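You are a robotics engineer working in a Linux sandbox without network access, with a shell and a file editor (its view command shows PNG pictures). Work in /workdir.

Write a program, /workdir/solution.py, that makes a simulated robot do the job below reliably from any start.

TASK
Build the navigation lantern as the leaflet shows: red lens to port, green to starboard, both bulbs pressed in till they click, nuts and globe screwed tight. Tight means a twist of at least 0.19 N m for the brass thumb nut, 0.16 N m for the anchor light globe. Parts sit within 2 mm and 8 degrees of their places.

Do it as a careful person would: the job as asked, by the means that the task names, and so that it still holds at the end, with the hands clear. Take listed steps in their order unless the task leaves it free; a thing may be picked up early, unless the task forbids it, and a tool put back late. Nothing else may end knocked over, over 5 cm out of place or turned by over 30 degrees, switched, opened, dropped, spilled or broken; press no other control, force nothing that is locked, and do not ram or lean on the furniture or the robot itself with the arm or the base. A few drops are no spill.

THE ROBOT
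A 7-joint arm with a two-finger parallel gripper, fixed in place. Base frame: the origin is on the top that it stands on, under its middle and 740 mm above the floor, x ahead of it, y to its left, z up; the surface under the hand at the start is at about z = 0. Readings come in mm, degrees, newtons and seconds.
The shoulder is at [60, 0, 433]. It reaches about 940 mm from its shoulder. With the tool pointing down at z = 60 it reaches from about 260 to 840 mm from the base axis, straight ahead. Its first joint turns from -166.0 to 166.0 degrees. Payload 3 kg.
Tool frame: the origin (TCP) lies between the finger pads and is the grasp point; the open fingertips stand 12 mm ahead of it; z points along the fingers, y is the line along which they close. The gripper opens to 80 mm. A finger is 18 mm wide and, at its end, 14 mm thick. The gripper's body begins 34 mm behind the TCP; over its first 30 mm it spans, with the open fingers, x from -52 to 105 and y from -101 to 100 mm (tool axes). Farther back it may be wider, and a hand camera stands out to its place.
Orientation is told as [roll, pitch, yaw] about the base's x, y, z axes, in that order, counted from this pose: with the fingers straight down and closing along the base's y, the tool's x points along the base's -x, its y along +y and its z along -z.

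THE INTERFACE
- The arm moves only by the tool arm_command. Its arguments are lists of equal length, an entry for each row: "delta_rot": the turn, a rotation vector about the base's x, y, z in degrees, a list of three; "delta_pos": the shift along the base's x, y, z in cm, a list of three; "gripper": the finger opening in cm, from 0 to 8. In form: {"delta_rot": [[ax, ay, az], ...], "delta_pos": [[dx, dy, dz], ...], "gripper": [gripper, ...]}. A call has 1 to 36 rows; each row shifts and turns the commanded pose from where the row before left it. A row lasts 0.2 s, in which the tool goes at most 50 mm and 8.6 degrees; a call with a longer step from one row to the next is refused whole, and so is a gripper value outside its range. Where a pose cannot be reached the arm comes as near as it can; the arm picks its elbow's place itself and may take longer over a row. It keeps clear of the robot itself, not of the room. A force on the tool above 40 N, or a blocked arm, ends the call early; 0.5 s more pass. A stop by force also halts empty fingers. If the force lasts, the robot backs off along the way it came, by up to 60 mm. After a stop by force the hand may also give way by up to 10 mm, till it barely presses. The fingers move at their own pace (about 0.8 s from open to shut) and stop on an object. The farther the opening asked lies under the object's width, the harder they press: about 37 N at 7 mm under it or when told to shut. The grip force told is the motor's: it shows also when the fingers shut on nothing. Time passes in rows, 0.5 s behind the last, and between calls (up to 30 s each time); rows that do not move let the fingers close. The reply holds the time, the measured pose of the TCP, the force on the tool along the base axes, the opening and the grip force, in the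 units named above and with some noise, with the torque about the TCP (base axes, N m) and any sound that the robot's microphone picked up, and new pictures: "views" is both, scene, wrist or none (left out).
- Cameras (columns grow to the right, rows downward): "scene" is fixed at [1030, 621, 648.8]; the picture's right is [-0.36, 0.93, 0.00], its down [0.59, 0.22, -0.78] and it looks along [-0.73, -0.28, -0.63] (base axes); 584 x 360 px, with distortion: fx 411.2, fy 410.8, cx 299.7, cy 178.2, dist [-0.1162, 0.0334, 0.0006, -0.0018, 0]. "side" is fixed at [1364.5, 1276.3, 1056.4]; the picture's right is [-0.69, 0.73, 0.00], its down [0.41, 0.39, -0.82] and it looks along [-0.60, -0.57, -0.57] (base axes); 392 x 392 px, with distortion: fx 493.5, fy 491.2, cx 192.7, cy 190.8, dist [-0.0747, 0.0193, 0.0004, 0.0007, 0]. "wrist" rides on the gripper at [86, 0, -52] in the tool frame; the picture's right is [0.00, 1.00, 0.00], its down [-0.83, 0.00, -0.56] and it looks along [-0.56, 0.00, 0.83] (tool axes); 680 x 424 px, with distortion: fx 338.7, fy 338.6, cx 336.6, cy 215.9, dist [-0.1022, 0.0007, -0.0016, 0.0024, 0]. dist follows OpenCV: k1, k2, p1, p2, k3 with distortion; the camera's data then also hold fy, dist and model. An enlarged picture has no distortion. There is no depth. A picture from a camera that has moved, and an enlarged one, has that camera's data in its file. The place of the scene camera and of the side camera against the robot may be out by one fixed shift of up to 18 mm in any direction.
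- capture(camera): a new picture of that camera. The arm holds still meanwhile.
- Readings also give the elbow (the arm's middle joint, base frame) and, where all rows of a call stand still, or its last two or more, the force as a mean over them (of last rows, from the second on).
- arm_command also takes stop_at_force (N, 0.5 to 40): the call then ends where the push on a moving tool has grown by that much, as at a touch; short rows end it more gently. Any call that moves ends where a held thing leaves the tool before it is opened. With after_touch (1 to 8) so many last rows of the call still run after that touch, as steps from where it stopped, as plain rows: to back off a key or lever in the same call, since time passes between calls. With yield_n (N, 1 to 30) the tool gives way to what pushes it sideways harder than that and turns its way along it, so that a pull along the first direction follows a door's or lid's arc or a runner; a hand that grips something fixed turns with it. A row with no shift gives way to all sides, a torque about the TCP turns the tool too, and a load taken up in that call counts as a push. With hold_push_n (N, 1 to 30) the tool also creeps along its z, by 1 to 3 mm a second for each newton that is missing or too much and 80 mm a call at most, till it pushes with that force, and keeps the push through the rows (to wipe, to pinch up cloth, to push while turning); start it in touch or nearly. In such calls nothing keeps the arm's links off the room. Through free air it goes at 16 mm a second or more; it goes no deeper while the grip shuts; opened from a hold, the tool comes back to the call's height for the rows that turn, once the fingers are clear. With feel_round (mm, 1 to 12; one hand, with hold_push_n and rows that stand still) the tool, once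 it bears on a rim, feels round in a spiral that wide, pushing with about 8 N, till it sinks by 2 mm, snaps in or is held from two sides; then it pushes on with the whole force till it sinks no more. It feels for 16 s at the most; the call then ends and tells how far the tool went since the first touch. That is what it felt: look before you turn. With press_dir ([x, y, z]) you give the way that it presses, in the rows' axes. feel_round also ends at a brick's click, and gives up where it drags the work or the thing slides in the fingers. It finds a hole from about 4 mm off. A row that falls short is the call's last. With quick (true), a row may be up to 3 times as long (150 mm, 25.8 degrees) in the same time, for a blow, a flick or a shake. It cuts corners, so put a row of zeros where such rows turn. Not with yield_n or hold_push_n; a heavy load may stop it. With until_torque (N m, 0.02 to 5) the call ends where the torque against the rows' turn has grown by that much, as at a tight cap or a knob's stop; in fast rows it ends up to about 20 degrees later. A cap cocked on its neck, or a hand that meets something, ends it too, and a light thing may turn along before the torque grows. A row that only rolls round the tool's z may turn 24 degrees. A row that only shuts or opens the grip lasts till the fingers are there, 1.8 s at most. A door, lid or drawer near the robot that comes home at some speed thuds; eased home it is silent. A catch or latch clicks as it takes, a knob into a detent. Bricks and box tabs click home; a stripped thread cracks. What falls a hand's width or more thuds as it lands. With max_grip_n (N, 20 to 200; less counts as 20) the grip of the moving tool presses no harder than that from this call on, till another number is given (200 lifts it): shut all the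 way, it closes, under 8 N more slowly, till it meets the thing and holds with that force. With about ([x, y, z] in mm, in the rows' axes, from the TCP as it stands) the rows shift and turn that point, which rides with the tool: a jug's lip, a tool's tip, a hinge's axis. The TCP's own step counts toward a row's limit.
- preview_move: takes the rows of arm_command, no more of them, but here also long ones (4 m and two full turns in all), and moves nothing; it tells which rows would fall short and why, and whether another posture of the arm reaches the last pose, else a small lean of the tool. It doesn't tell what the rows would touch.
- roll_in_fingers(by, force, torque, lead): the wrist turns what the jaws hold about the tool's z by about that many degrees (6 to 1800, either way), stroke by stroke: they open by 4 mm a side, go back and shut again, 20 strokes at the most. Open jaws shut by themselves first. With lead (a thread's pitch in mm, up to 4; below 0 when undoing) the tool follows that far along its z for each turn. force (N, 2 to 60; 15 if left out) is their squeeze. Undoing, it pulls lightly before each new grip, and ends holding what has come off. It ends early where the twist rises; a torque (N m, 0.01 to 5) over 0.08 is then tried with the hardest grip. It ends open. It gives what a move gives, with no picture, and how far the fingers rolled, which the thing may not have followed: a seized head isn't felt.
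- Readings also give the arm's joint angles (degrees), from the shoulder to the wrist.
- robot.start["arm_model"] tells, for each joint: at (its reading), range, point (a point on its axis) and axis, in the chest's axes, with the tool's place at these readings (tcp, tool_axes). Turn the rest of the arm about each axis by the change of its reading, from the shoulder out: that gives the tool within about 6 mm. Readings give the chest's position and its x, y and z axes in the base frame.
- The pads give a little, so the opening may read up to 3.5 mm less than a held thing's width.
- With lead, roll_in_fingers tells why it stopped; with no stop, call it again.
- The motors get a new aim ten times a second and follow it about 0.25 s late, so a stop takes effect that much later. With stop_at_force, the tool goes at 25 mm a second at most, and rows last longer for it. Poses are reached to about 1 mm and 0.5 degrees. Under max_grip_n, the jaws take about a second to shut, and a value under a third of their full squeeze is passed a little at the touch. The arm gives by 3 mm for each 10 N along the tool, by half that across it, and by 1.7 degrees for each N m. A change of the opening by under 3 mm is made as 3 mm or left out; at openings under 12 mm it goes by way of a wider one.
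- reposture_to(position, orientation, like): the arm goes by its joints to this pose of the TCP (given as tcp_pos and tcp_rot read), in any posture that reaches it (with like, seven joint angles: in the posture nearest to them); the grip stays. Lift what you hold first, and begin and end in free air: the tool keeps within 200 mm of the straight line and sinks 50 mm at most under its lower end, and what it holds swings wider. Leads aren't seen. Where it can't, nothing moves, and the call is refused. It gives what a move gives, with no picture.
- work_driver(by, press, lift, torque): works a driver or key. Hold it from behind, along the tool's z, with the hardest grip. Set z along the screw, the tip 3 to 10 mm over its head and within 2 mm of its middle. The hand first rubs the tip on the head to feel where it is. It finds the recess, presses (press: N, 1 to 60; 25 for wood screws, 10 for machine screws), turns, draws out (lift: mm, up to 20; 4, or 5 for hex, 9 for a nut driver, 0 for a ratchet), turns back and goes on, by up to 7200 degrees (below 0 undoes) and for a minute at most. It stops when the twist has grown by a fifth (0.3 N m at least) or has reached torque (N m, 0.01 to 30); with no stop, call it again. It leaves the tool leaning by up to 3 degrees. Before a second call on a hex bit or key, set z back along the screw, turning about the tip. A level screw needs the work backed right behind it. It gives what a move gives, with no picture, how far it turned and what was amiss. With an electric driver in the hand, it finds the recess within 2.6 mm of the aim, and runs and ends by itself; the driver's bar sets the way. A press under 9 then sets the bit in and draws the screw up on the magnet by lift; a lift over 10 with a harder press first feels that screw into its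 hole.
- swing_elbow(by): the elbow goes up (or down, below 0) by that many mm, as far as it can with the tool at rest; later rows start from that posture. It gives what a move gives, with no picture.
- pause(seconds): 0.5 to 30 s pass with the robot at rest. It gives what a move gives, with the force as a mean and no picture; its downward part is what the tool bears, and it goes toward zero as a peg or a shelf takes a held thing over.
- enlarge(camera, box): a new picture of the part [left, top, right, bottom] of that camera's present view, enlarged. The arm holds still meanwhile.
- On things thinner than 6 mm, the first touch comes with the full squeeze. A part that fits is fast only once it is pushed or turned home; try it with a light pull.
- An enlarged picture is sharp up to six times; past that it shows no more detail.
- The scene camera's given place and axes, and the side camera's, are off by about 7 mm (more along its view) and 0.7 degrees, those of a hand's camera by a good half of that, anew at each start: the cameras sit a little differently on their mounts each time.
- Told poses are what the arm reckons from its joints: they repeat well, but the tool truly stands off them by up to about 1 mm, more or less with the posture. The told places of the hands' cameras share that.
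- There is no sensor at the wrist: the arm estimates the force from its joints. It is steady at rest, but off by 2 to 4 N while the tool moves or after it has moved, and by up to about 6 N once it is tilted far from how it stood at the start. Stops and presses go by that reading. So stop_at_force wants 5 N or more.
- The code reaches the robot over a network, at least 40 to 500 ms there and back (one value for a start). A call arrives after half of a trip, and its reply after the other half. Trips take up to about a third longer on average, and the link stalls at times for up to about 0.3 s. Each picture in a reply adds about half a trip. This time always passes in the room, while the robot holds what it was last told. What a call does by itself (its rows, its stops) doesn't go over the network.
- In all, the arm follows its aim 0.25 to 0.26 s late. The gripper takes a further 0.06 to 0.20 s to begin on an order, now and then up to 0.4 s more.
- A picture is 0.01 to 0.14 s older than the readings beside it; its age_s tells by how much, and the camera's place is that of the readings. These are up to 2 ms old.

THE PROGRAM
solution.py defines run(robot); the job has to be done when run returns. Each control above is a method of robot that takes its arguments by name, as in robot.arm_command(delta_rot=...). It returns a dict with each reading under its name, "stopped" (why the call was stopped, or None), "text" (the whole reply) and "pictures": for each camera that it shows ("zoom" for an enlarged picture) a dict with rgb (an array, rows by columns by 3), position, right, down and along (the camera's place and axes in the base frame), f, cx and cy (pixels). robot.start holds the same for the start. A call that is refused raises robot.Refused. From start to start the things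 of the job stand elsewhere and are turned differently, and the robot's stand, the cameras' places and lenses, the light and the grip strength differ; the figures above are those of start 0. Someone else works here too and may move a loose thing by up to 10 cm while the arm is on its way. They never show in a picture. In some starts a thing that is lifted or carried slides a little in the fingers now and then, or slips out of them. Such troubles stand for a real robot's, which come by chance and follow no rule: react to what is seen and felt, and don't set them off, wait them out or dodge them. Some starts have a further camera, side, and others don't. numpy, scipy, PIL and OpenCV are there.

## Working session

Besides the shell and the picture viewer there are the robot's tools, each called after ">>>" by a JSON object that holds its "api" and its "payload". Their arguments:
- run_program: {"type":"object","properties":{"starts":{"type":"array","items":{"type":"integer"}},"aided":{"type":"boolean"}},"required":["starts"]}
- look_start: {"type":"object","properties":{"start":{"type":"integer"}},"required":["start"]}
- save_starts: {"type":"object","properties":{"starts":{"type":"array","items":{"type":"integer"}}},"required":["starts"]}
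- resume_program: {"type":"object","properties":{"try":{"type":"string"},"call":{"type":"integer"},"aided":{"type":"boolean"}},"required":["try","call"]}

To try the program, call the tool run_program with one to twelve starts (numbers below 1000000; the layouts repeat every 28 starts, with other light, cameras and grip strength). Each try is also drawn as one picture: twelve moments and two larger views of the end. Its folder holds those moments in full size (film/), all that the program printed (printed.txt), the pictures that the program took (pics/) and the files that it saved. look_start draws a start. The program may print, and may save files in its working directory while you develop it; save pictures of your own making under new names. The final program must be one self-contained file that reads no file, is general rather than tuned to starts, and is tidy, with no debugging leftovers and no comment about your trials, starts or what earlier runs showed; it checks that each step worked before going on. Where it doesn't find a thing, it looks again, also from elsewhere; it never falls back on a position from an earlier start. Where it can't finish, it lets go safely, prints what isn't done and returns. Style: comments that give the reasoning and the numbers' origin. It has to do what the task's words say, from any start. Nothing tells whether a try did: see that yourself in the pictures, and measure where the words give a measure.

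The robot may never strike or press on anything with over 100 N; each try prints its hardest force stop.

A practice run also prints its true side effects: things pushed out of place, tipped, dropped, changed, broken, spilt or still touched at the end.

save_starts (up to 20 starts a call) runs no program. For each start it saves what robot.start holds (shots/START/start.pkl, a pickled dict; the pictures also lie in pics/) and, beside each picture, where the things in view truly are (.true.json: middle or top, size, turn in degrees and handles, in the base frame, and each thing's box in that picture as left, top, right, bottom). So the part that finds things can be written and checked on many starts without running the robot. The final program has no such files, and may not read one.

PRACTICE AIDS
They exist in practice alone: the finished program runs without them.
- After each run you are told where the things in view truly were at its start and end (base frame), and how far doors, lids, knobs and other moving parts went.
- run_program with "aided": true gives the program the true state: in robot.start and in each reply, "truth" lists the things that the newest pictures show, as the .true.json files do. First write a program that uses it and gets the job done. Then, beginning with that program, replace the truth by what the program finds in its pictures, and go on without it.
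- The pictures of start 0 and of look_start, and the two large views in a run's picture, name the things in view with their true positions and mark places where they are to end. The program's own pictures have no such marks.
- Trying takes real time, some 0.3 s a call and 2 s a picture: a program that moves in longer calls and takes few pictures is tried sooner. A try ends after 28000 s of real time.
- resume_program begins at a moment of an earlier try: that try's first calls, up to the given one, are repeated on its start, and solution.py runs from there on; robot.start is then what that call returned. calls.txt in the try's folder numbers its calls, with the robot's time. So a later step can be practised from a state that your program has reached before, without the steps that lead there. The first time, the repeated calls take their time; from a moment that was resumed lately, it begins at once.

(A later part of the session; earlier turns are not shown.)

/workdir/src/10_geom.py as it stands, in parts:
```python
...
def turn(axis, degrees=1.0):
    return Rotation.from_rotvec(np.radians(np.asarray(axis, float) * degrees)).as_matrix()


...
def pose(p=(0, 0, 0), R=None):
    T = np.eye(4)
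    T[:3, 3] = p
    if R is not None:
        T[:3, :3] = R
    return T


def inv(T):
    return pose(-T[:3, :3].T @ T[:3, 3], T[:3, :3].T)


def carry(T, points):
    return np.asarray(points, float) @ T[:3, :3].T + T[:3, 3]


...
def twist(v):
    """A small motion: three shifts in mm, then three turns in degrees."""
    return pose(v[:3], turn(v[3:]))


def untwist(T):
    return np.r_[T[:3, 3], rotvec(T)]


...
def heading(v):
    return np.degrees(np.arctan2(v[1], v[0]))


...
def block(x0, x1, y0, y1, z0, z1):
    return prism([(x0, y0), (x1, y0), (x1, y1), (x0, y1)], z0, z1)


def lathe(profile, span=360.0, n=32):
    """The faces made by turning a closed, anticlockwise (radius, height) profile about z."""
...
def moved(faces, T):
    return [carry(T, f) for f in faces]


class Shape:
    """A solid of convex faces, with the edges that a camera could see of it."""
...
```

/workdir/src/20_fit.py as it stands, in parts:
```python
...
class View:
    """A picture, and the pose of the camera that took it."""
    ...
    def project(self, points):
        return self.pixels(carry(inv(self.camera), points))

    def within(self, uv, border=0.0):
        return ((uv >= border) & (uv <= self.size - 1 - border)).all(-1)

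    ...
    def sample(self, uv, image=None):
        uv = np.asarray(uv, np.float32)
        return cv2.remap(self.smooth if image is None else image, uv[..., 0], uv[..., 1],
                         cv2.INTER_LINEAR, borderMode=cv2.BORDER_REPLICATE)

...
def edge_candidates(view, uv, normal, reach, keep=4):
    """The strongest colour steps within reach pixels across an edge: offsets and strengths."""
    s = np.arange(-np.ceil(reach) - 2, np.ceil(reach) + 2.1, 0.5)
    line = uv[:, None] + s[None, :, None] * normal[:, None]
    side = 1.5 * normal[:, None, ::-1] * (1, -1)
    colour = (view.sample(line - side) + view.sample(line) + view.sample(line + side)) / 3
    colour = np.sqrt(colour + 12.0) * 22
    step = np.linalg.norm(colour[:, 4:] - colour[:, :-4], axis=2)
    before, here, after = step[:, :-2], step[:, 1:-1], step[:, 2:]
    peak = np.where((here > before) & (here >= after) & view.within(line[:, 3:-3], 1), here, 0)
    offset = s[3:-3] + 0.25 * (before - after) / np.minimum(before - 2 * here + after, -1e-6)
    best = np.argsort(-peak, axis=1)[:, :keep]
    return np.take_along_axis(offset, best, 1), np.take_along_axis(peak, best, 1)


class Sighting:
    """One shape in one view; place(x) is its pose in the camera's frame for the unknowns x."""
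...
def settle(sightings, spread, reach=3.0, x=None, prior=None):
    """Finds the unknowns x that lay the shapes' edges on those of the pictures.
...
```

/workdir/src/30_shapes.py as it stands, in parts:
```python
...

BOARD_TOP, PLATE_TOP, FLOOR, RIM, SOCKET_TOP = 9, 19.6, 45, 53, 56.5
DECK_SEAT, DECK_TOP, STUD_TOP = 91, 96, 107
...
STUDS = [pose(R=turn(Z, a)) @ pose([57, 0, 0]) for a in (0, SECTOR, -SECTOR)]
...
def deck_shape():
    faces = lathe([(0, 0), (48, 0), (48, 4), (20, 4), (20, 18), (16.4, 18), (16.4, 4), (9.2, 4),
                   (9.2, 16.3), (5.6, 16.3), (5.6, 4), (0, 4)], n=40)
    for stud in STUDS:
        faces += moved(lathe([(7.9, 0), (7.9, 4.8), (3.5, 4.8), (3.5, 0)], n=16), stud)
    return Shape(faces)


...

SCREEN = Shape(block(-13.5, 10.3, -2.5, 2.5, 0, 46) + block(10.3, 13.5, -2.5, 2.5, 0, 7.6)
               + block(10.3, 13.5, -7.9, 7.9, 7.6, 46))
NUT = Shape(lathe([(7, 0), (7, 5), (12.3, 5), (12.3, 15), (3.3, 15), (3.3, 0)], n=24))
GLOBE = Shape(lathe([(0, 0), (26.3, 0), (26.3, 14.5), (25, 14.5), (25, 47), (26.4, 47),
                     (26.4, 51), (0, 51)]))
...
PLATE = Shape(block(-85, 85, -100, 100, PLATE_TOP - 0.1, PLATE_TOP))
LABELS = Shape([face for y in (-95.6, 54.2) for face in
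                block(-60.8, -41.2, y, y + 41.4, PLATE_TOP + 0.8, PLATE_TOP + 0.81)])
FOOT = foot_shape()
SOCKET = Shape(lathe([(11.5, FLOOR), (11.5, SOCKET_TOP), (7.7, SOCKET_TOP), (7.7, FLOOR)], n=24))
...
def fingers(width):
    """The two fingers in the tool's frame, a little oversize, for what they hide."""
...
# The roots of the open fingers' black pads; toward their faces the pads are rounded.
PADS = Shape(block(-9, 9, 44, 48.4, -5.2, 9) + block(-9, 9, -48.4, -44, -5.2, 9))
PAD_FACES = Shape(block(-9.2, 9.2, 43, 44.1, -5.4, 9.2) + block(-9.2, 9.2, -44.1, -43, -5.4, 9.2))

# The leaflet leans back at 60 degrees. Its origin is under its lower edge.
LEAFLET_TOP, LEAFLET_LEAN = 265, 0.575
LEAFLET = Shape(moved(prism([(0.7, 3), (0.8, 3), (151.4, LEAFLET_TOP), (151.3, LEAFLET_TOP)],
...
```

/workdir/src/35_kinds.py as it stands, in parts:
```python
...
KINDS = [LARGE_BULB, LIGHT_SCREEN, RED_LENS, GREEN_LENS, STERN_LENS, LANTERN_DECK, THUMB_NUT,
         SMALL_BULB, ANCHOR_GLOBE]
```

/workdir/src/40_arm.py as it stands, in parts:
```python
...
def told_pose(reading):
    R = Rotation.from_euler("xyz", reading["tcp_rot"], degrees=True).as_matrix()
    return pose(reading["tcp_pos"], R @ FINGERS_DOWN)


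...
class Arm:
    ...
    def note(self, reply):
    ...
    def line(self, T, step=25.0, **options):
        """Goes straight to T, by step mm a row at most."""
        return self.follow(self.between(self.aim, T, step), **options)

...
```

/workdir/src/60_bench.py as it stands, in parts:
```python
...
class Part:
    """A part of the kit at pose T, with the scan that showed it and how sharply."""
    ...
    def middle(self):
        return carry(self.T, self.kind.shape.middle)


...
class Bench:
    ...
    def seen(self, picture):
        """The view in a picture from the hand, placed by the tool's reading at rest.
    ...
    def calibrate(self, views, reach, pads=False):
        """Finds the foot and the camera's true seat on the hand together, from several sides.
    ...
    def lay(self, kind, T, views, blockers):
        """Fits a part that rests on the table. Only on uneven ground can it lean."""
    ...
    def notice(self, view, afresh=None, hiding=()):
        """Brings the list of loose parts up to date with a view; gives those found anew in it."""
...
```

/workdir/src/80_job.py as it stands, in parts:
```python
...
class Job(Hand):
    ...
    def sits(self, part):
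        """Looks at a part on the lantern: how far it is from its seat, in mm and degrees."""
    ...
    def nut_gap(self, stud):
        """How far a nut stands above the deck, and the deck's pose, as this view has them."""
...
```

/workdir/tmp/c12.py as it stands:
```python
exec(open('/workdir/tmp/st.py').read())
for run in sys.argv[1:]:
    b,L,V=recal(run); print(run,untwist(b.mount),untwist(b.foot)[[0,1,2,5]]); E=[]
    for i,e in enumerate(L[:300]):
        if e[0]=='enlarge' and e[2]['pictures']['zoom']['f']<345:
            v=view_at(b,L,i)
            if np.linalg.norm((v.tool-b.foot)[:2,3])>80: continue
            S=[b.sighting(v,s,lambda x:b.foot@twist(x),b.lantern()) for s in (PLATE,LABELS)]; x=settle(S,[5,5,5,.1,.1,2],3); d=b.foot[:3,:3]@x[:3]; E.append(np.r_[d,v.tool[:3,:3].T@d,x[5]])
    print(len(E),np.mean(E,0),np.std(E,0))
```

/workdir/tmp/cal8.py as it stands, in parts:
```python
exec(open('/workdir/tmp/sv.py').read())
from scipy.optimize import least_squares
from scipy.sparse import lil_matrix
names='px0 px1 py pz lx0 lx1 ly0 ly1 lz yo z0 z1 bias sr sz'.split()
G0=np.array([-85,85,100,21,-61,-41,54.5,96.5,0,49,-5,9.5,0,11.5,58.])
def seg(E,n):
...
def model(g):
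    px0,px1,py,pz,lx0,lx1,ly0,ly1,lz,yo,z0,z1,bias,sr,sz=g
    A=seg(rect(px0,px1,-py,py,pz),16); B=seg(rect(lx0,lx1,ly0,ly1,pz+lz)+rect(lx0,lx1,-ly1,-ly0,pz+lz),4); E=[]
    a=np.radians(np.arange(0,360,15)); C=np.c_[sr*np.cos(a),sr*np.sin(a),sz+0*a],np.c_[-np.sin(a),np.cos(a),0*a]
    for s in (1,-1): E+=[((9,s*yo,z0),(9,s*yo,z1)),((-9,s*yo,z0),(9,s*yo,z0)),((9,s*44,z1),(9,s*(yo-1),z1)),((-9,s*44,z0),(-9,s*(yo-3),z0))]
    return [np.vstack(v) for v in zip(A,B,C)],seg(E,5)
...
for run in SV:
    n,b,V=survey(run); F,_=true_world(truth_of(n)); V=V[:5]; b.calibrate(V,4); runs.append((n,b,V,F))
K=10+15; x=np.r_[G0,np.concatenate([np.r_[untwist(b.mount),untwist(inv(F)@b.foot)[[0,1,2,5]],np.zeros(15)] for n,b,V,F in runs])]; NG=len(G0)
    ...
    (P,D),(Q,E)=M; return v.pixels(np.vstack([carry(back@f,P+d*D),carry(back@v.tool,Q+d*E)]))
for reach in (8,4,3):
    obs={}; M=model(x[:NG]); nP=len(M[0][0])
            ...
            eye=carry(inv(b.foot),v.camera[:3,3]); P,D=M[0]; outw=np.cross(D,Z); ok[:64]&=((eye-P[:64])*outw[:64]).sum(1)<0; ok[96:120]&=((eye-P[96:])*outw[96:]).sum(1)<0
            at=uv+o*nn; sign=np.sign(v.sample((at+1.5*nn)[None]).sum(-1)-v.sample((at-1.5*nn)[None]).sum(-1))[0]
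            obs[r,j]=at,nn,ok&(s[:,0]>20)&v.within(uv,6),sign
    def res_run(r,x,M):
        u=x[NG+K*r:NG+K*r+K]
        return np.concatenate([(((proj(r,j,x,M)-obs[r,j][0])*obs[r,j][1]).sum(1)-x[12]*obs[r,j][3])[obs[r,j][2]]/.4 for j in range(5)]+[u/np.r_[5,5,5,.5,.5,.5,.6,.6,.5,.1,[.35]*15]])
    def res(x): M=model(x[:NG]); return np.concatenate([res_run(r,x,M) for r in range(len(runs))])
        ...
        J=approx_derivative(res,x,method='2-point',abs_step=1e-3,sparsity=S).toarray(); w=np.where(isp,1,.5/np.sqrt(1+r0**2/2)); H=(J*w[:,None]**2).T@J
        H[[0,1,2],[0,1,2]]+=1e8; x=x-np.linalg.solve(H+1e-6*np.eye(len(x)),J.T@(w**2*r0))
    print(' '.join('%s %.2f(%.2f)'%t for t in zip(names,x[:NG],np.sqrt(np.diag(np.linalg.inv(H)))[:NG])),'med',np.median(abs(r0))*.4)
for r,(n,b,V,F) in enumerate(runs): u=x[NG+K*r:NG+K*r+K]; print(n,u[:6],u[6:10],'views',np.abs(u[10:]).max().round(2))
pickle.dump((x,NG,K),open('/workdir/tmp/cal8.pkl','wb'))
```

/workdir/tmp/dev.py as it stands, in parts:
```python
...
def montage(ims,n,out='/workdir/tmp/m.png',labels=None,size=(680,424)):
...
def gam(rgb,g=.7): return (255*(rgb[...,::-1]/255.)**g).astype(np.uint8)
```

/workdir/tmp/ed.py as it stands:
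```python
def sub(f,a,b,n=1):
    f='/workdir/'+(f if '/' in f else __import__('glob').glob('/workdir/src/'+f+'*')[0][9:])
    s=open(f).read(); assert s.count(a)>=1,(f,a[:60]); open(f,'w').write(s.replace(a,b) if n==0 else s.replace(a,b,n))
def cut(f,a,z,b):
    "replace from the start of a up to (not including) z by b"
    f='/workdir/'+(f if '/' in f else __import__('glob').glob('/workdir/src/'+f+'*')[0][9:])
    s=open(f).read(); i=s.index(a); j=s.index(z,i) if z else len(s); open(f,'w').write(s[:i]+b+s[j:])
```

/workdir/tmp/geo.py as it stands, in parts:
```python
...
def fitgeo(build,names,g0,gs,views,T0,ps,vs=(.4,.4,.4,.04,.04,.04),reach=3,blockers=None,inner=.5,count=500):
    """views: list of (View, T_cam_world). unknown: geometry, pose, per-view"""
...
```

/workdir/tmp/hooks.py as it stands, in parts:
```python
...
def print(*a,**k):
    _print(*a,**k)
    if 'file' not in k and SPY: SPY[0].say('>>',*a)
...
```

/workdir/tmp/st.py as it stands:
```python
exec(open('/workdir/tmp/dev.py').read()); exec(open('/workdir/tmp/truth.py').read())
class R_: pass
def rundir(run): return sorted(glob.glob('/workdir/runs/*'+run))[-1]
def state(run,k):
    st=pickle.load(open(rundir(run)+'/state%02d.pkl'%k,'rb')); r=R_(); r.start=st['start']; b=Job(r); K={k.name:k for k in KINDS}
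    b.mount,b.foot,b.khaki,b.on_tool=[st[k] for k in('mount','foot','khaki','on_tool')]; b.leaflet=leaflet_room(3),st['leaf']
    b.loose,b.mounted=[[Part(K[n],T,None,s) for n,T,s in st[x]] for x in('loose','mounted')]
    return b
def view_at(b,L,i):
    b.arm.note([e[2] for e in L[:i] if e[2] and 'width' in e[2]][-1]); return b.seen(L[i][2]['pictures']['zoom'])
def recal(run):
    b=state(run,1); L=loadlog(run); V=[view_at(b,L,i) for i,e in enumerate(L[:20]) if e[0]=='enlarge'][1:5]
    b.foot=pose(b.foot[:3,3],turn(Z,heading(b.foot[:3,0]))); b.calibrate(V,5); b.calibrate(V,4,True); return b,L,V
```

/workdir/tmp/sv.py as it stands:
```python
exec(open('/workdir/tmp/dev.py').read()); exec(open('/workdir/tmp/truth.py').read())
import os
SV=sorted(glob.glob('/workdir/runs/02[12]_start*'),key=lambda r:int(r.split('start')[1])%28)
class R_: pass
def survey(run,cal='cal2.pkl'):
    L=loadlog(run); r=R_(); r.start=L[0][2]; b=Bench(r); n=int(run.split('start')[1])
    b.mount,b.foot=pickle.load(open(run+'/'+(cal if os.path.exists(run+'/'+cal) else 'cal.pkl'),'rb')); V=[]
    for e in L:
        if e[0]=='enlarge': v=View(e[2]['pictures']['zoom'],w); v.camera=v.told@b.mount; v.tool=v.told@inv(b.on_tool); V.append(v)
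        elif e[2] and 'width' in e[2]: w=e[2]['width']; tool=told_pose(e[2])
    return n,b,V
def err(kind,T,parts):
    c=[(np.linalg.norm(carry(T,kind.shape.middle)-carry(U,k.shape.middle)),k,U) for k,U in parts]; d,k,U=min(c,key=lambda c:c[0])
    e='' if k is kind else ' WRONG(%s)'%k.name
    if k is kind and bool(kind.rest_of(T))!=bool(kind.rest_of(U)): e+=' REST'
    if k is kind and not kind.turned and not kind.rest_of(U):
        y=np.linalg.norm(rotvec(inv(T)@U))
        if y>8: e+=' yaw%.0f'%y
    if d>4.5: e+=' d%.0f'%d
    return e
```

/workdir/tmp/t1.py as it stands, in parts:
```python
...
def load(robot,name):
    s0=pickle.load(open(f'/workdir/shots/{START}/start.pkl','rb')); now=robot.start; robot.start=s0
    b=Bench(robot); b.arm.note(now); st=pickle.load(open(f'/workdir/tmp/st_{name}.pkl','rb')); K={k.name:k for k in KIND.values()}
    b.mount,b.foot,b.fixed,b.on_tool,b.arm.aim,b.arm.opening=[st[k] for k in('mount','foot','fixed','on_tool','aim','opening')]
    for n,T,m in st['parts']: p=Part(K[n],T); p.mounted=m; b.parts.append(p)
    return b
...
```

```bash
cd /workdir && python - <<'E'
s=open('/workdir/tmp/sv.py').read()
s=s.replace("if e[0]=='enlarge': v=View(e[2]['pictures']['zoom'],w); v.camera=v.told@b.mount; v.tool=v.told@inv(b.on_tool); V.append(v)","if e[0]=='enlarge': V.append(b.seen(e[2]['pictures']['zoom']))")
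s=s.replace("w=e[2]['width']; tool=told_pose(e[2])","b.arm.note(e[2])")
open('/workdir/tmp/sv.py','w').write(s)
s=open('/workdir/tmp/cal8.py').read()
s=s.replace("G0=np.array([-85,85,100,21,-61,-41,54.5,96.5,0,49,-5,9.5,0,11.5,58.])","G0=np.array([-85,85,100,19.6,-60.8,-41.2,54.2,95.6,0.8,48.4,-5.2,9,0,11.7,56.5,9,9.])").replace("bias sr sz'","bias sr sz xa xb'").replace("bias,sr,sz=g","bias,sr,sz,xa,xb=g")
s=s.replace("((9,s*yo,z0),(9,s*yo,z1)),((-9,s*yo,z0),(9,s*yo,z0)),((9,s*44,z1),(9,s*(yo-1),z1)),((-9,s*44,z0),(-9,s*(yo-3),z0))","((xa,s*yo,z0),(xa,s*yo,z1)),((-xb,s*yo,z0),(xa,s*yo,z0)),((xa,s*44,z1),(xa,s*(yo-1),z1)),((-xb,s*44,z0),(-xb,s*(yo-3),z0))")
s=s.replace("V=V[:5]; b.calibrate(V,4)","V=V[:5]; b.foot=pose(b.foot[:3,3],turn(Z,heading(b.foot[:3,0]))); b.calibrate(V[1:],6); b.calibrate(V[1:],4,True); V[0].camera=V[0].told@b.mount").replace(".6,.6,.5,.1,[.35]*15",".35,.35,.3,.1,[.25]*15").replace("for reach in (8,4,3)","for reach in (4,3,3)").replace("H[[0,1,2],[0,1,2]]+=1e8","H[[0,1,2],[0,1,2]]+=float(sys.argv[1]); H[[15,16],[15,16]]+=float(sys.argv[2])")
s=s.replace("for r,(n,b,V,F) in enumerate(runs): u=x[NG+K*r:NG+K*r+K]; print(n,u[:6],u[6:10],'views',np.abs(u[10:]).max().round(2))","U=x[NG:].reshape(-1,K); print('mean',U[:,:10].mean(0),'sd',U[:,:10].std(0)); print('view shifts in tool',np.mean([[V[j].tool[:3,:3].T@U[r,10+3*j:13+3*j] for j in range(5)] for r,(n,b,V,F) in enumerate(runs)],0).round(2).tolist(),U[:,10:].std())")
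open('/workdir/tmp/cal8.py','w').write(s)
E
python tmp/cal8.py 1e8 1e8 | tail -3; python tmp/cal8.py 1e8 1 | tail -3;  python tmp/cal8.py 0 1e8 | tail -3
```

```text
px0 -85.00(0.00) px1 85.00(0.00) py 100.00(0.00) pz 19.85(0.21) lx0 -60.76(0.06) lx1 -41.19(0.05) ly0 54.20(0.05) ly1 95.59(0.07) lz 0.72(0.09) yo 48.50(0.05) z0 -5.06(0.18) z1 9.14(0.18) bias -0.07(0.03) sr 11.72(0.05) sz 56.52(0.22) xa 9.00(0.00) xb 9.00(0.00) med 0.1639637925044275
mean [-0.26  1.8  -0.    0.06  0.14 -0.04  0.18 -0.17  0.    0.01] sd [3.17 2.48 5.14 0.22 0.31 0.37 0.3  0.4  0.23 0.07]
view shifts in tool [[0.14, -0.06, 0.05], [-0.06, -0.01, -0.02], [-0.14, -0.02, 0.0], [-0.06, -0.02, 0.03], [-0.19, 0.09, -0.05]] 0.1622854504706471
px0 -85.00(0.00) px1 85.00(0.00) py 100.00(0.00) pz 19.77(0.20) lx0 -61.61(0.07) lx1 -40.89(0.05) ly0 54.00(0.05) ly1 96.60(0.07) lz 0.81(0.09) yo 48.78(0.33) z0 -5.72(0.37) z1 8.38(0.45) bias 0.42(0.03) sr 11.35(0.05) sz 56.40(0.22) xa 10.53(0.51) xb 8.69(0.64) med 0.13237340104000106
mean [-0.29  0.82 -1.37 -0.14  0.15 -0.04  0.22 -0.19  0.    0.03] sd [3.16 2.51 5.13 0.22 0.3  0.37 0.28 0.37 0.24 0.08]
view shifts in tool [[-0.02, -0.05, 0.07], [-0.01, -0.02, 0.05], [0.04, -0.01, -0.02], [0.06, -0.03, -0.02], [-0.07, 0.01, -0.08]] 0.14677165128436048
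px0 -82.62(0.13) px1 82.77(0.13) py 97.30(0.14) pz 19.95(0.21) lx0 -60.01(0.08) lx1 -39.58(0.09) ly0 52.37(0.10) ly1 94.01(0.11) lz 1.29(0.09) yo 47.03(0.09) z0 -2.81(0.22) z1 11.09(0.21) bias 0.57(0.04) sr 10.91(0.06) sz 56.11(0.22) xa 9.00(0.00) xb 9.00(0.00) med 0.1723847359460843
mean [-0.27  1.87  4.79  0.05  0.15 -0.04  0.17 -0.16 -0.    0.02] sd [3.03 2.43 4.96 0.22 0.3  0.37 0.3  0.4  0.27 0.07]
view shifts in tool [[0.09, -0.06, -0.02], [-0.0, -0.04, -0.18], [-0.12, -0.0, 0.11], [-0.06, -0.01, 0.1], [-0.16, 0.06, -0.01]] 0.16647913082525373
```

```bash
cd /workdir && python - <<'E'
exec(open('/workdir/tmp/ed.py').read())
cut('20','    colour = np.sqrt(colour + 12.0) * 22','    offset = s[3:-3]','''    rise = colour[:, 4:] - colour[:, :-4]
    step = np.linalg.norm(rise, axis=2)
    before, here, after = step[:, :-2], step[:, 1:-1], step[:, 2:]
    # A step counts for more in the dark, where the same shapes differ by fewer grey levels.
    strength = np.linalg.norm(11 * rise / np.sqrt(colour[:, 2:-2] + 12), axis=2)[:, 1:-1]
    peak = np.where((here > before) & (here >= after) & view.within(line[:, 3:-3], 1), strength, 0)
''')
s=open('/workdir/tmp/cal8.py').read()
s=s.replace("sign=np.sign(v.sample((at+1.5*nn)[None]).sum(-1)-v.sample((at-1.5*nn)[None]).sum(-1))[0]","I1,I0=v.sample((at+2.5*nn)[None]).sum(-1)[0],v.sample((at-2.5*nn)[None]).sum(-1)[0]; sign=(I1-I0)/(I1+I0)")
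open('/workdir/tmp/cal8.py','w').write(s)
E
python tmp/cal8.py 1e8 1e8 | tail -3; python tmp/cal8.py 1e8 1 | tail -3;  python tmp/cal8.py 0 1e8 | tail -3
```

```text
px0 -85.00(0.00) px1 85.00(0.00) py 100.00(0.00) pz 19.86(0.20) lx0 -60.71(0.07) lx1 -41.16(0.05) ly0 54.19(0.05) ly1 95.54(0.07) lz 0.75(0.09) yo 48.45(0.05) z0 -4.98(0.18) z1 9.17(0.18) bias -0.71(0.08) sr 11.86(0.06) sz 56.57(0.22) xa 9.00(0.00) xb 9.00(0.00) med 0.16075775420666114
mean [-0.26  1.76  0.1   0.05  0.14 -0.04  0.17 -0.16  0.    0.02] sd [3.17 2.49 5.14 0.22 0.31 0.37 0.29 0.4  0.22 0.08]
view shifts in tool [[0.13, -0.06, 0.03], [-0.05, -0.02, -0.04], [-0.12, -0.02, 0.01], [-0.06, -0.03, 0.03], [-0.19, 0.08, -0.04]] 0.15898038857152713
px0 -85.00(0.00) px1 85.00(0.00) py 100.00(0.00) pz 20.08(0.20) lx0 -61.71(0.07) lx1 -40.88(0.05) ly0 54.00(0.05) ly1 96.59(0.07) lz 0.52(0.09) yo 48.85(0.33) z0 -5.77(0.37) z1 8.34(0.45) bias 0.70(0.08) sr 10.94(0.07) sz 56.48(0.22) xa 10.50(0.51) xb 8.71(0.64) med 0.12590937250656142
mean [-0.3   0.89 -1.43 -0.13  0.15 -0.05  0.25 -0.23 -0.    0.03] sd [3.16 2.51 5.13 0.22 0.31 0.37 0.28 0.37 0.24 0.08]
view shifts in tool [[-0.01, -0.06, 0.04], [-0.01, -0.02, 0.04], [0.03, -0.02, -0.0], [0.06, -0.04, -0.01], [-0.08, 0.02, -0.06]] 0.145585937808283
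px0 -83.35(0.13) px1 83.56(0.12) py 98.15(0.13) pz 20.27(0.21) lx0 -60.16(0.08) lx1 -40.12(0.09) ly0 53.00(0.10) ly1 94.39(0.11) lz 0.81(0.09) yo 47.46(0.09) z0 -3.51(0.21) z1 10.42(0.20) bias 0.27(0.10) sr 11.01(0.08) sz 56.34(0.22) xa 9.00(0.00) xb 9.00(0.00) med 0.16102468177957432
mean [-0.28  1.88  3.33  0.05  0.15 -0.05  0.16 -0.18  0.    0.02] sd [3.07 2.45 5.02 0.22 0.3  0.37 0.3  0.4  0.24 0.07]
view shifts in tool [[0.11, -0.06, -0.03], [-0.01, -0.03, -0.16], [-0.12, -0.02, 0.09], [-0.06, -0.01, 0.09], [-0.17, 0.06, -0.0]] 0.16344566795319698
```

```bash
cd /workdir && sed -i 's/19.6,-60.8,-41.2,54.2,95.6,0.8,48.4/20,-61.7,-40.9,54,96.6,0.5,48.4/' tmp/cal8.py && python tmp/cal8.py 1e8 1e8 | tail -3; python tmp/cal8.py 1e8 1 | tail -3;  python tmp/cal8.py 0 1e8 | tail -3; cat > tmp/z.py <<'E'
exec(open('/workdir/tmp/st.py').read())
b,L,V=recal('025_start2'); ims=[]
for v in V[1:3]:
    for p in ([-51,75,20],[-85,100,20]):
        u,w=v.project(carry(b.foot,p)).astype(int); c=gam(v.rgb)[max(w-40,0):w+40,max(u-50,0):u+50]
        if c.size: ims.append(cv2.resize(c,None,fx=5,fy=5,interpolation=cv2.INTER_CUBIC))
montage(ims,2,size=(500,400))
E
python tmp/z.py
```

```text
px0 -85.00(0.00) px1 85.00(0.00) py 100.00(0.00) pz 19.86(0.20) lx0 -60.71(0.07) lx1 -41.16(0.05) ly0 54.19(0.05) ly1 95.54(0.07) lz 0.75(0.09) yo 48.45(0.05) z0 -4.98(0.18) z1 9.17(0.18) bias -0.71(0.08) sr 11.86(0.06) sz 56.57(0.22) xa 9.00(0.00) xb 9.00(0.00) med 0.16121619784821056
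mean [-0.26  1.76  0.09  0.05  0.14 -0.04  0.17 -0.16 -0.    0.02] sd [3.17 2.49 5.14 0.22 0.31 0.37 0.29 0.4  0.22 0.08]
view shifts in tool [[0.13, -0.06, 0.03], [-0.05, -0.02, -0.04], [-0.12, -0.02, 0.01], [-0.06, -0.03, 0.03], [-0.19, 0.08, -0.04]] 0.15897742121754985
px0 -85.00(0.00) px1 85.00(0.00) py 100.00(0.00) pz 20.08(0.20) lx0 -61.71(0.07) lx1 -40.88(0.05) ly0 54.00(0.05) ly1 96.59(0.07) lz 0.53(0.09) yo 48.84(0.33) z0 -5.77(0.37) z1 8.33(0.45) bias 0.70(0.08) sr 10.94(0.07) sz 56.48(0.22) xa 10.51(0.51) xb 8.70(0.64) med 0.125174112639436
mean [-0.3   0.89 -1.42 -0.13  0.15 -0.05  0.25 -0.23  0.    0.03] sd [3.17 2.51 5.13 0.22 0.31 0.37 0.28 0.37 0.24 0.08]
view shifts in tool [[-0.01, -0.06, 0.04], [-0.01, -0.02, 0.04], [0.03, -0.02, -0.0], [0.06, -0.04, -0.01], [-0.08, 0.02, -0.06]] 0.14561350757519193
px0 -83.35(0.13) px1 83.56(0.12) py 98.15(0.13) pz 20.27(0.21) lx0 -60.16(0.08) lx1 -40.12(0.09) ly0 53.00(0.10) ly1 94.39(0.11) lz 0.81(0.09) yo 47.46(0.09) z0 -3.50(0.21) z1 10.42(0.20) bias 0.27(0.10) sr 11.01(0.08) sz 56.34(0.22) xa 9.00(0.00) xb 9.00(0.00) med 0.16166530750821084
mean [-0.28  1.88  3.33  0.05  0.15 -0.05  0.16 -0.18  0.    0.02] sd [3.07 2.44 5.02 0.22 0.3  0.37 0.3  0.4  0.24 0.07]
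view shifts in tool [[0.11, -0.06, -0.03], [-0.01, -0.03, -0.16], [-0.12, -0.02, 0.09], [-0.06, -0.02, 0.09], [-0.17, 0.06, 0.0]] 0.1635540869133912
```

View /workdir/tmp/m.png

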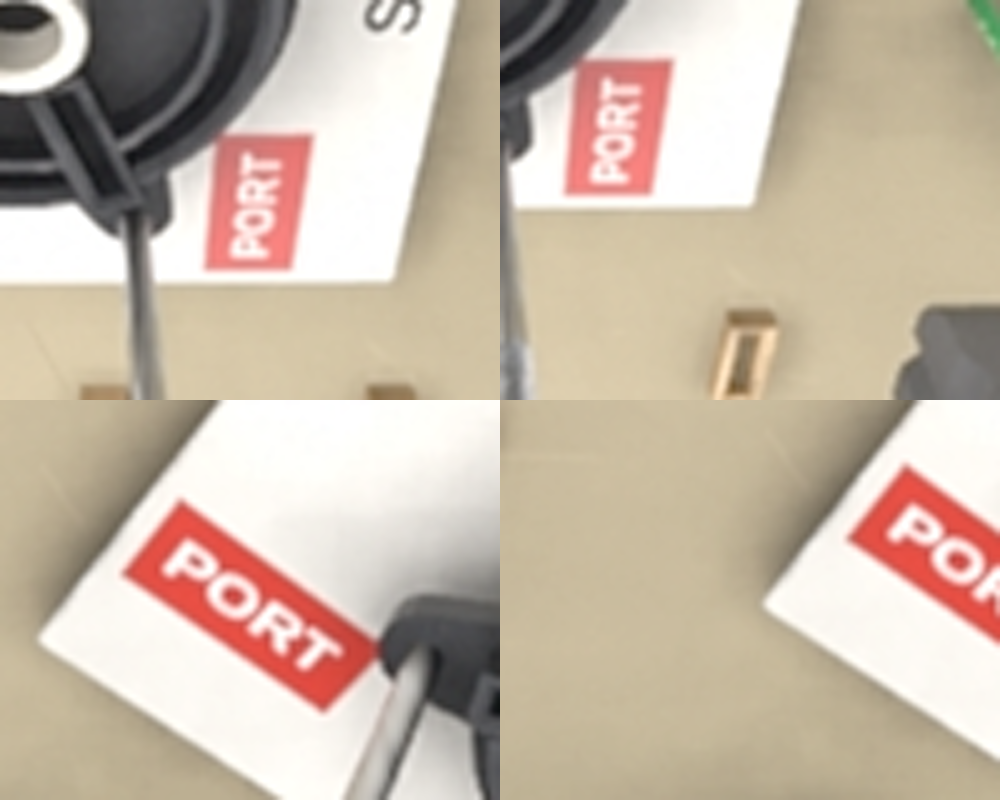

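```bash
cd /workdir && sed -i 's/H\[\[15,16\],\[15,16\]\]+=float(sys.argv\[2\])/H[[15,16],[15,16]]+=float(sys.argv[2]); H[12,12]+=1e8/' tmp/cal8.py && python tmp/cal8.py 1e8 1 | tail -3;  python tmp/cal8.py 0 1 | tail -3
```

```text
px0 -85.00(0.00) px1 85.00(0.00) py 100.00(0.00) pz 20.22(0.20) lx0 -61.27(0.05) lx1 -41.05(0.05) ly0 54.15(0.05) ly1 96.17(0.05) lz 0.46(0.09) yo 48.56(0.33) z0 -5.58(0.36) z1 8.35(0.45) bias 0.00(0.00) sr 11.42(0.04) sz 56.57(0.22) xa 10.38(0.51) xb 8.62(0.64) med 0.11922296253090332
mean [-0.3   1.03 -0.99 -0.11  0.15 -0.05  0.23 -0.21 -0.    0.03] sd [3.15 2.51 5.13 0.22 0.3  0.37 0.27 0.37 0.23 0.08]
view shifts in tool [[0.0, -0.05, -0.0], [0.0, -0.02, -0.0], [0.04, -0.01, 0.01], [0.05, -0.03, 0.03], [-0.09, 0.02, -0.03]] 0.14445655826189446
px0 -85.03(0.11) px1 85.25(0.11) py 100.16(0.12) pz 20.18(0.20) lx0 -61.30(0.09) lx1 -41.04(0.07) ly0 54.23(0.08) ly1 96.33(0.13) lz 0.44(0.09) yo 48.64(0.34) z0 -5.78(0.39) z1 8.18(0.46) bias 0.00(0.00) sr 11.44(0.04) sz 56.57(0.22) xa 10.48(0.51) xb 8.55(0.64) med 0.11745926713497845
mean [-0.3   0.98 -1.34 -0.11  0.15 -0.05  0.16 -0.21 -0.    0.03] sd [3.16 2.51 5.13 0.22 0.3  0.37 0.28 0.37 0.23 0.08]
view shifts in tool [[0.0, -0.06, 0.01], [0.0, -0.02, 0.01], [0.04, -0.01, 0.0], [0.04, -0.03, 0.02], [-0.09, 0.01, -0.04]] 0.14366471237394549
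```

```bash
cd /workdir && python - <<'E'
exec(open('/workdir/tmp/ed.py').read())
sub('30',"9, 19.6, 45, 53, 56.5","9, 20.1, 45, 53, 56.5")
cut('30','LABELS = Shape','FOOT = foot','''LABELS = Shape([face for y in (-96.2, 54.2) for face in
                block(-61.3, -41.1, y, y + 42, PLATE_TOP + 0.5, PLATE_TOP + 0.51)])
''')
cut('30','PADS = Shape','\n# The leaflet leans','''PADS = Shape([face for y in (-48.8, 44) for face in block(-9.4, 9.6, y, y + 4.8, -5.1, 8.9)])
PAD_FACES = Shape([face for y in (-44.1, 42.9) for face in block(-9.7, 9.9, y, y + 1.2, -5.4, 9.2)])
''')
E
python tmp/c12.py 025_start4 025_start1 025_start2 023_start0 023_start3
```

```text
025_start4 [-1.81  2.47 -3.22 -0.07 -0.1  -0.02] [395.1  279.96   0.37 -89.85]
20 [ 0.23 -0.03  0.02 -0.28 -0.2  -0.03 -0.01] [0.4  0.27 0.24 0.28 0.31 0.23 0.04]
025_start1 [ 1.18  0.3  -0.53  0.   -0.19 -0.18] [  52.9  -505.69   -0.37 -134.97]
19 [ 0.03 -0.04  0.14 -0.22 -0.01 -0.16  0.02] [0.23 0.25 0.31 0.21 0.24 0.24 0.02]
025_start2 [-1.89 -4.68 -3.15  0.29  0.11  0.06] [320.3  394.88   0.16   0.17]
22 [ 0.18 -0.05  0.06 -0.12 -0.09 -0.04 -0.  ] [0.26 0.28 0.35 0.38 0.17 0.34 0.03]
023_start0 [ 0.75  0.95  1.49 -0.4  -0.14  0.37] [394.66 278.91  -0.52 -90.25]
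7 [-0.04 -0.3   0.16 -0.6  -0.17 -0.31 -0.02] [0.29 0.92 0.39 0.74 0.3  0.3  0.04]
023_start3 [-2.66  3.83  0.82  0.11  0.26 -0.05] [ 320.12 -205.2    -0.26   -0.01]
7 [ 0.02 -0.22 -0.08 -0.25 -0.18  0.06  0.  ] [0.19 0.32 0.28 0.16 0.27 0.27 0.02]
```

```bash
cd /workdir && cat > tmp/ev.py <<'E'
exec(open('/workdir/tmp/st.py').read())
import re
def events(run):
    b,L,V=recal(run); out=[]; lines=open(rundir(run)+'/trace.txt').read().split('\n'); K={k.name:k for k in KINDS}; b.loose=[]
    for j,l in enumerate(lines):
        if 'max_grip_n: 30}' in l and 'inhand' in ''.join(lines[j:j+5]):
            i=int(l.split()[0]); name=re.search(r'inhand (.*?) [01]\.',''.join(lines[j:j+5])).group(1); kind=K[name]
            looks=[k for k in range(i) if L[k][0]=='enlarge'][-2:]; hand=next(k for k in range(i,len(L)) if L[k][0]=='enlarge')
            vs=[view_at(b,L,k) for k in looks+[hand]]; G=told_pose(L[i][2]); b.loose=[]; b.notice(vs[0]); 
            c=[p for p in b.loose if p.kind is kind and np.linalg.norm(p.middle()-G[:3,3])<40]
            if not c: continue
            T,s=b.lay(kind,c[0].T,[vs[1]],[]); out.append((run,i,name,T,G,vs,L[i][2]['width'],b.foot))
    return out
if __name__=='__main__':
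    E=[]
    for run in sys.argv[1:]: E+=events(run)
    pickle.dump([(r,i,n,T,G,[v.__dict__ for v in vs],w,F) for r,i,n,T,G,vs,w,F in E],open('/workdir/tmp/ev.pkl','wb')); print(len(E))
E
time python tmp/ev.py 025_start4 025_start1 025_start2 023_start0 023_start3
cat > tmp/dims.py <<'E'
exec(open('/workdir/tmp/geo.py').read())
E=pickle.load(open('/workdir/tmp/ev.pkl','rb'))
def mk(d): v=View.__new__(View); v.__dict__=d; return v
B={'screen':(lambda a,b,t,H,f,fw,fz:[Shape(block(a,b-f,-t,t,0,H)+block(b-f,b,-t,t,0,fz)+block(b-f,b,-fw,fw,fz,H))],'a b t H f fw fz',[-13.5,13.5,2.5,46,3.2,7.9,7.6],[.01,1,.3,1.5,.4,.5,1]),
 'nut':(lambda r,H,z,h,r0:[Shape(lathe([(r0,0),(r0,z),(r,z),(r,H),(h,H),(h,0)],n=48))],'r H z h r0',[12.3,15,5,3.3,7],[.5,1,1,.4,1]),
 'lens':(lambda ro,ri,H,sp:[Shape(lathe([(ro-.8,0),(ro,1),(ro,H),(ri,H),(ri,1),(ri+.8,0)],sp,24))],'ro ri H span',[40,36,45,93.3],[.01,.5,1,2]),
 'bulb':(lambda base,body,L,z,c:[Shape(lathe([(0,0),(base-1.2,0),(base,1.2),(base,z),(body,z),(body,L-c),(body-c,L),(0,L)],n=36))],'base body L z c',[7.5,12,40,14,2],[.5,.5,1,1,.6]),
 'globe':(lambda r,h,g,z,rc,H:[Shape(lathe([(0,0),(r,0),(r,h),(g,h),(g,z),(rc,z),(rc,H),(0,H)],n=48))],'r h g z rc H',[26.3,14.5,25,47,26.4,51],[.5,1,.5,1,.5,1]),
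 'deck':(lambda R,t,rc,H,ri,so,sh,si,lr,lt:[Shape(lathe([(0,0),(R,0),(R,t),(rc,t),(rc,H),(ri,H),(ri,t),(so,t),(so,sh),(si,sh),(si,t),(0,t)],n=48)+[f for s in STUDS for f in moved(lathe([(lr,0),(lr,lt),(3.5,lt),(3.5,0)],n=24),s)])],'R t rc H ri so sh si lr lt',[48,4,20,18,16.4,9.2,16.3,5.6,7.9,4.8],[.5,1,.5,1,.5,.5,1,.5,.5,1])}
import io,contextlib
for want in sys.argv[1:]:
    R=[]
    for run,i,name,T,G,vs,w,F in E:
        if name!=want and not(want=='side' and name in('red lens','green lens')): continue
        kind={k.name:k for k in KINDS}[name]; vs=[mk(d) for d in vs]; build,names,g0,gs=next(v for k,v in B.items() if k in name); g0=list(g0)
        if 'stern' in name: g0[3]=115.9
        if 'small' in name: g0[:3]=5.5,9.2,38
        H=inv(G)@T; s=Sighting(vs[2],kind.shape,lambda x:inv(vs[2].camera)@vs[2].tool@twist(x)@H,[(fingers(w),inv(vs[2].camera)@vs[2].tool)]); x=settle([s],[.05,2,.05,1,.3,3],3); H2=twist(x)@H
        views=[(v,inv(v.camera)) for v in vs[:2]]+[(vs[2],inv(vs[2].camera)@vs[2].tool@H2@inv(T))]
        o=io.StringIO()
        with contextlib.redirect_stdout(o): ims=fitgeo(build,names,g0,gs,views,T,[2,2,.3,.01,.01,2] if T[2,2]>.9 else [.4,2,2,2,.01,.01],vs=(.2,.2,.2,.03,.03,.03),reach=2,blockers=[Shape(moved(fingers(w).faces,inv(H2)))][:0],count=400)
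        t=o.getvalue(); import re; R.append([float(v) for v in re.findall(r'=(-?[\d.]+)\(',t)]+[ (T@twist(np.zeros(6)))[2,3]*0+float(t.split('pose [')[1].split()[2])-F[2,3] if T[2,2]>.9 else np.nan,(H2@[0,0,0,1])[1]])
    R=np.array(R); print(want,len(R),' '.join('%s %.2f±%.2f'%a for a in zip(names.split()+['z0','y'],np.nanmedian(R,0),np.nanstd(R,0))))
E
time python tmp/dims.py screen side "stern lens" nut "large bulb" "small bulb" deck globe 2>&1 | grep -v Warn
```

```text
56
screen 9 a -13.50±0.00 b 13.47±0.15 t 2.51±0.01 H 45.41±0.17 f 2.96±0.27 fw 7.91±0.07 fz 7.51±0.17 z0 9.30±0.44 y 0.15±0.09
side 9 ro 40.00±0.00 ri 36.01±0.03 H 44.96±0.11 span 93.04±0.18 z0 9.16±0.24 y 36.98±34.94
stern lens 3 ro 40.00±0.00 ri 35.82±0.03 H 44.97±0.20 span 115.93±0.06 z0 9.58±0.34 y -36.87±34.82
nut 8 r 12.26±0.06 H 14.50±0.24 z 4.51±0.34 h 3.31±0.02 r0 7.04±0.34 z0 10.15±0.29 y 0.07±0.51
large bulb 15 base 7.50±0.03 body 12.02±0.03 L 40.03±0.08 z 14.12±0.13 c 2.02±0.02 z0 9.41±0.15 y 0.17±7.37
small bulb 6 base 5.51±0.02 body 9.20±0.01 L 38.05±0.10 z 14.22±0.10 c 2.01±0.08 z0 9.09±0.05 y 0.15±0.22
deck 3 R 48.02±0.01 t 3.25±0.04 rc 19.96±0.09 H 17.54±0.03 ri 16.28±0.04 so 9.11±0.01 sh 16.06±0.05 si 5.58±0.01 lr 7.98±0.01 lt 3.91±0.05 z0 9.06±0.23 y -0.06±0.02
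globe 3 r 25.42±0.68 h 16.06±1.30 g 25.34±0.10 z 47.72±0.97 rc 26.20±0.10 H 51.84±0.96 z0 8.44±0.56 y 0.70±0.34
real	1m34.566s
user	1m43.317s
sys	0m1.949s

real	1m52.389s
user	3m15.641s
sys	0m4.765s
```

```bash
cd /workdir && python - <<'E'
exec(open('/workdir/tmp/ed.py').read())
sub('30',"9, 20.1, 45, 53, 56.5","9.2, 20.2, 45, 53, 56.6")
cut('30','    faces = lathe([(0, 0), (48, 0), (48, 4)','    return Shape(faces)','''    faces = lathe([(0, 0), (48, 0), (48, 3.2), (20, 3.2), (20, 17.5), (16.3, 17.5), (16.3, 3.2),
                   (9.1, 3.2), (9.1, 16), (5.6, 16), (5.6, 3.2), (0, 3.2)], n=48)
    for stud in STUDS:
        faces += moved(lathe([(8, 0), (8, 3.9), (3.5, 3.9), (3.5, 0)], n=16), stud)
''')
cut('30','SCREEN = Shape','GLOBE = Shape','''SCREEN = Shape(block(-13.5, 10.5, -2.5, 2.5, 0, 45.4) + block(10.5, 13.5, -2.5, 2.5, 0, 7.5)
               + block(10.5, 13.5, -7.9, 7.9, 7.5, 45.4))
NUT = Shape(lathe([(7, 0), (7, 5.4), (12.3, 5.4), (12.3, 15.4), (3.3, 15.4), (3.3, 0)]))
''')
sub('35','93.3','93',0)
E
cat > tmp/seat.py <<'E'
exec(open('/workdir/tmp/st.py').read()); import re
for run in sys.argv[1:]:
    b,L,V=recal(run); lines=open(rundir(run)+'/trace.txt').read().split('\n'); last=sorted(glob.glob(rundir(run)+'/state*.pkl'))[-1]; s=state(run,int(last[-6:-4]))
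    M=[Part(p.kind,b.foot@inv(s.foot)@p.T) for p in s.mounted]; k=0; stud=0; ng=0; print(run)
    for j,l in enumerate(lines):
        if '# sits' in l and k<7:
            i=int(lines[j-1].split()[0]); v=view_at(b,L,i); b.mounted=M[:k+1]; b.look=lambda *a:v; T,sup=b.sits(M[k]); print(' ',M[k].kind.name,'%.2f'%sup,untwist(inv(M[k].T)@T)); k+=1
        if '# DONE' in l: n=int(l.split()[2])+1; stud=(n-8)//2 if n<14 else (n-14)%3; ng=0
        if '# gap' in l and ng<(3 if n<14 else 1):
            ng+=1; i=int(lines[j-1].split()[0]); vs=[view_at(b,L,i-1),view_at(b,L,i)]; b.look=lambda *a:vs.pop(0); b.mounted=M[:7]; sup,gap,D=b.nut_gap(STUDS[stud]); D=inv(b.foot)@D
            print('  step',n,'gap %.2f %.2f'%(gap,sup),'nut top %.2f'%carry(D@STUDS[stud],[0,0,5+gap+15.4])[2],untwist(D).round(1))
E
python tmp/seat.py 025_start2 025_start1
```

```text
025_start2
  large bulb 0.83 [ 0.22  0.02  0.71 -0.66 -0.52 -1.28]
  screen 0.97 [-0.2   0.33  0.79 -0.02 -0.72 -0.1 ]
  screen 0.96 [ 0.39 -0.    2.5  -0.03  1.19  0.02]
  red lens 0.97 [ 0.67  0.71  0.72  0.34 -0.26  0.32]
  green lens 0.89 [-0.06 -0.48  0.68 -0.24 -0.13  0.51]
  stern lens 0.92 [ 0.81 -0.91  0.77 -0.33 -0.11  0.2 ]
  deck 0.82 [-0.5   0.07  0.41 -0.08 -0.32  0.21]
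  step 9 gap 5.38 0.96 nut top 118.08 [-0.3 -0.1 92.4 -0.1  0.1 -0.1]
  step 9 gap 0.68 0.98 nut top 112.22 [ 0.  -0.4 91.2  0.2  0.1  0.2]
  step 9 gap -0.14 0.93 nut top 111.70 [-0.1 -0.6 91.4 -0.1 -0.   0.2]
  step 11 gap 4.86 0.97 nut top 116.76 [-0.3  0.1 91.5  0.1 -0.3 -0.4]
  step 11 gap 0.11 0.89 nut top 111.92 [ 0.2 -0.1 91.9 -0.3 -0.4  0. ]
025_start1
  large bulb 0.76 [-0.32 -0.08  1.21  0.16 -0.21  0.54]
  screen 0.94 [-0.07  0.19  0.67 -0.02 -0.46 -0.  ]
  screen 0.64 [-0.08  0.96  2.15  2.49 -2.12  2.96]
  red lens 0.47 [ 1.56  1.46  6.76  0.65 -4.26 -2.75]
  green lens 0.85 [ 0.03  0.14  1.74  0.55 -0.22 -0.4 ]
  stern lens 0.97 [-0.11 -0.3   1.07  0.23 -0.15  0.1 ]
  deck 0.87 [-0.52 -0.29  0.64  0.08 -0.26 -0.03]
  step 9 gap 5.33 0.98 nut top 118.19 [-0.2 -0.6 92.7 -0.4  0.2  0.1]
  step 9 gap 0.75 0.96 nut top 112.77 [-0.5 -0.4 91.9 -0.1  0.2  0.3]
  step 9 gap 0.10 0.95 nut top 112.19 [-0.6 -0.7 92.  -0.2  0.3  0.3]
  step 11 gap 5.02 0.98 nut top 116.84 [-0.7 -0.1 91.7 -0.2 -0.2 -0.6]
  step 11 gap -0.09 0.98 nut top 111.95 [-0.5 -0.  92.2 -0.4 -0.5 -0.6]
  step 13 gap 5.69 0.88 nut top 117.59 [-0.6  0.  91.9  0.1 -0.7 -0. ]
  step 13 gap 0.07 0.92 nut top 111.72 [ 0.4 -0.4 91.4 -0.2 -0.8 -0.2]
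  step 14 gap 0.11 0.95 nut top 112.16 [-0.2 -0.5 91.7  0.1  0.   0.4]
  step 15 gap -0.82 0.95 nut top 112.44 [ 0.4 -0.7 92.9 -0.1  0.2 -1.3]
  step 16 gap -0.37 0.93 nut top 111.88 [-0.1 -0.7 92.   0.2  0.2 -0.3]
  step 17 gap -0.11 0.97 nut top 111.63 [-0.1 -1.  91.4 -0.4  0.1 -0.8]
  step 18 gap -0.68 0.96 nut top 111.05 [-1.5 -1.4 91.9 -0.6  0.  -1.5]
  step 19 gap -0.11 0.93 nut top 112.82 [-0.6 -1.3 92.6  0.  -0.3 -0.1]
```

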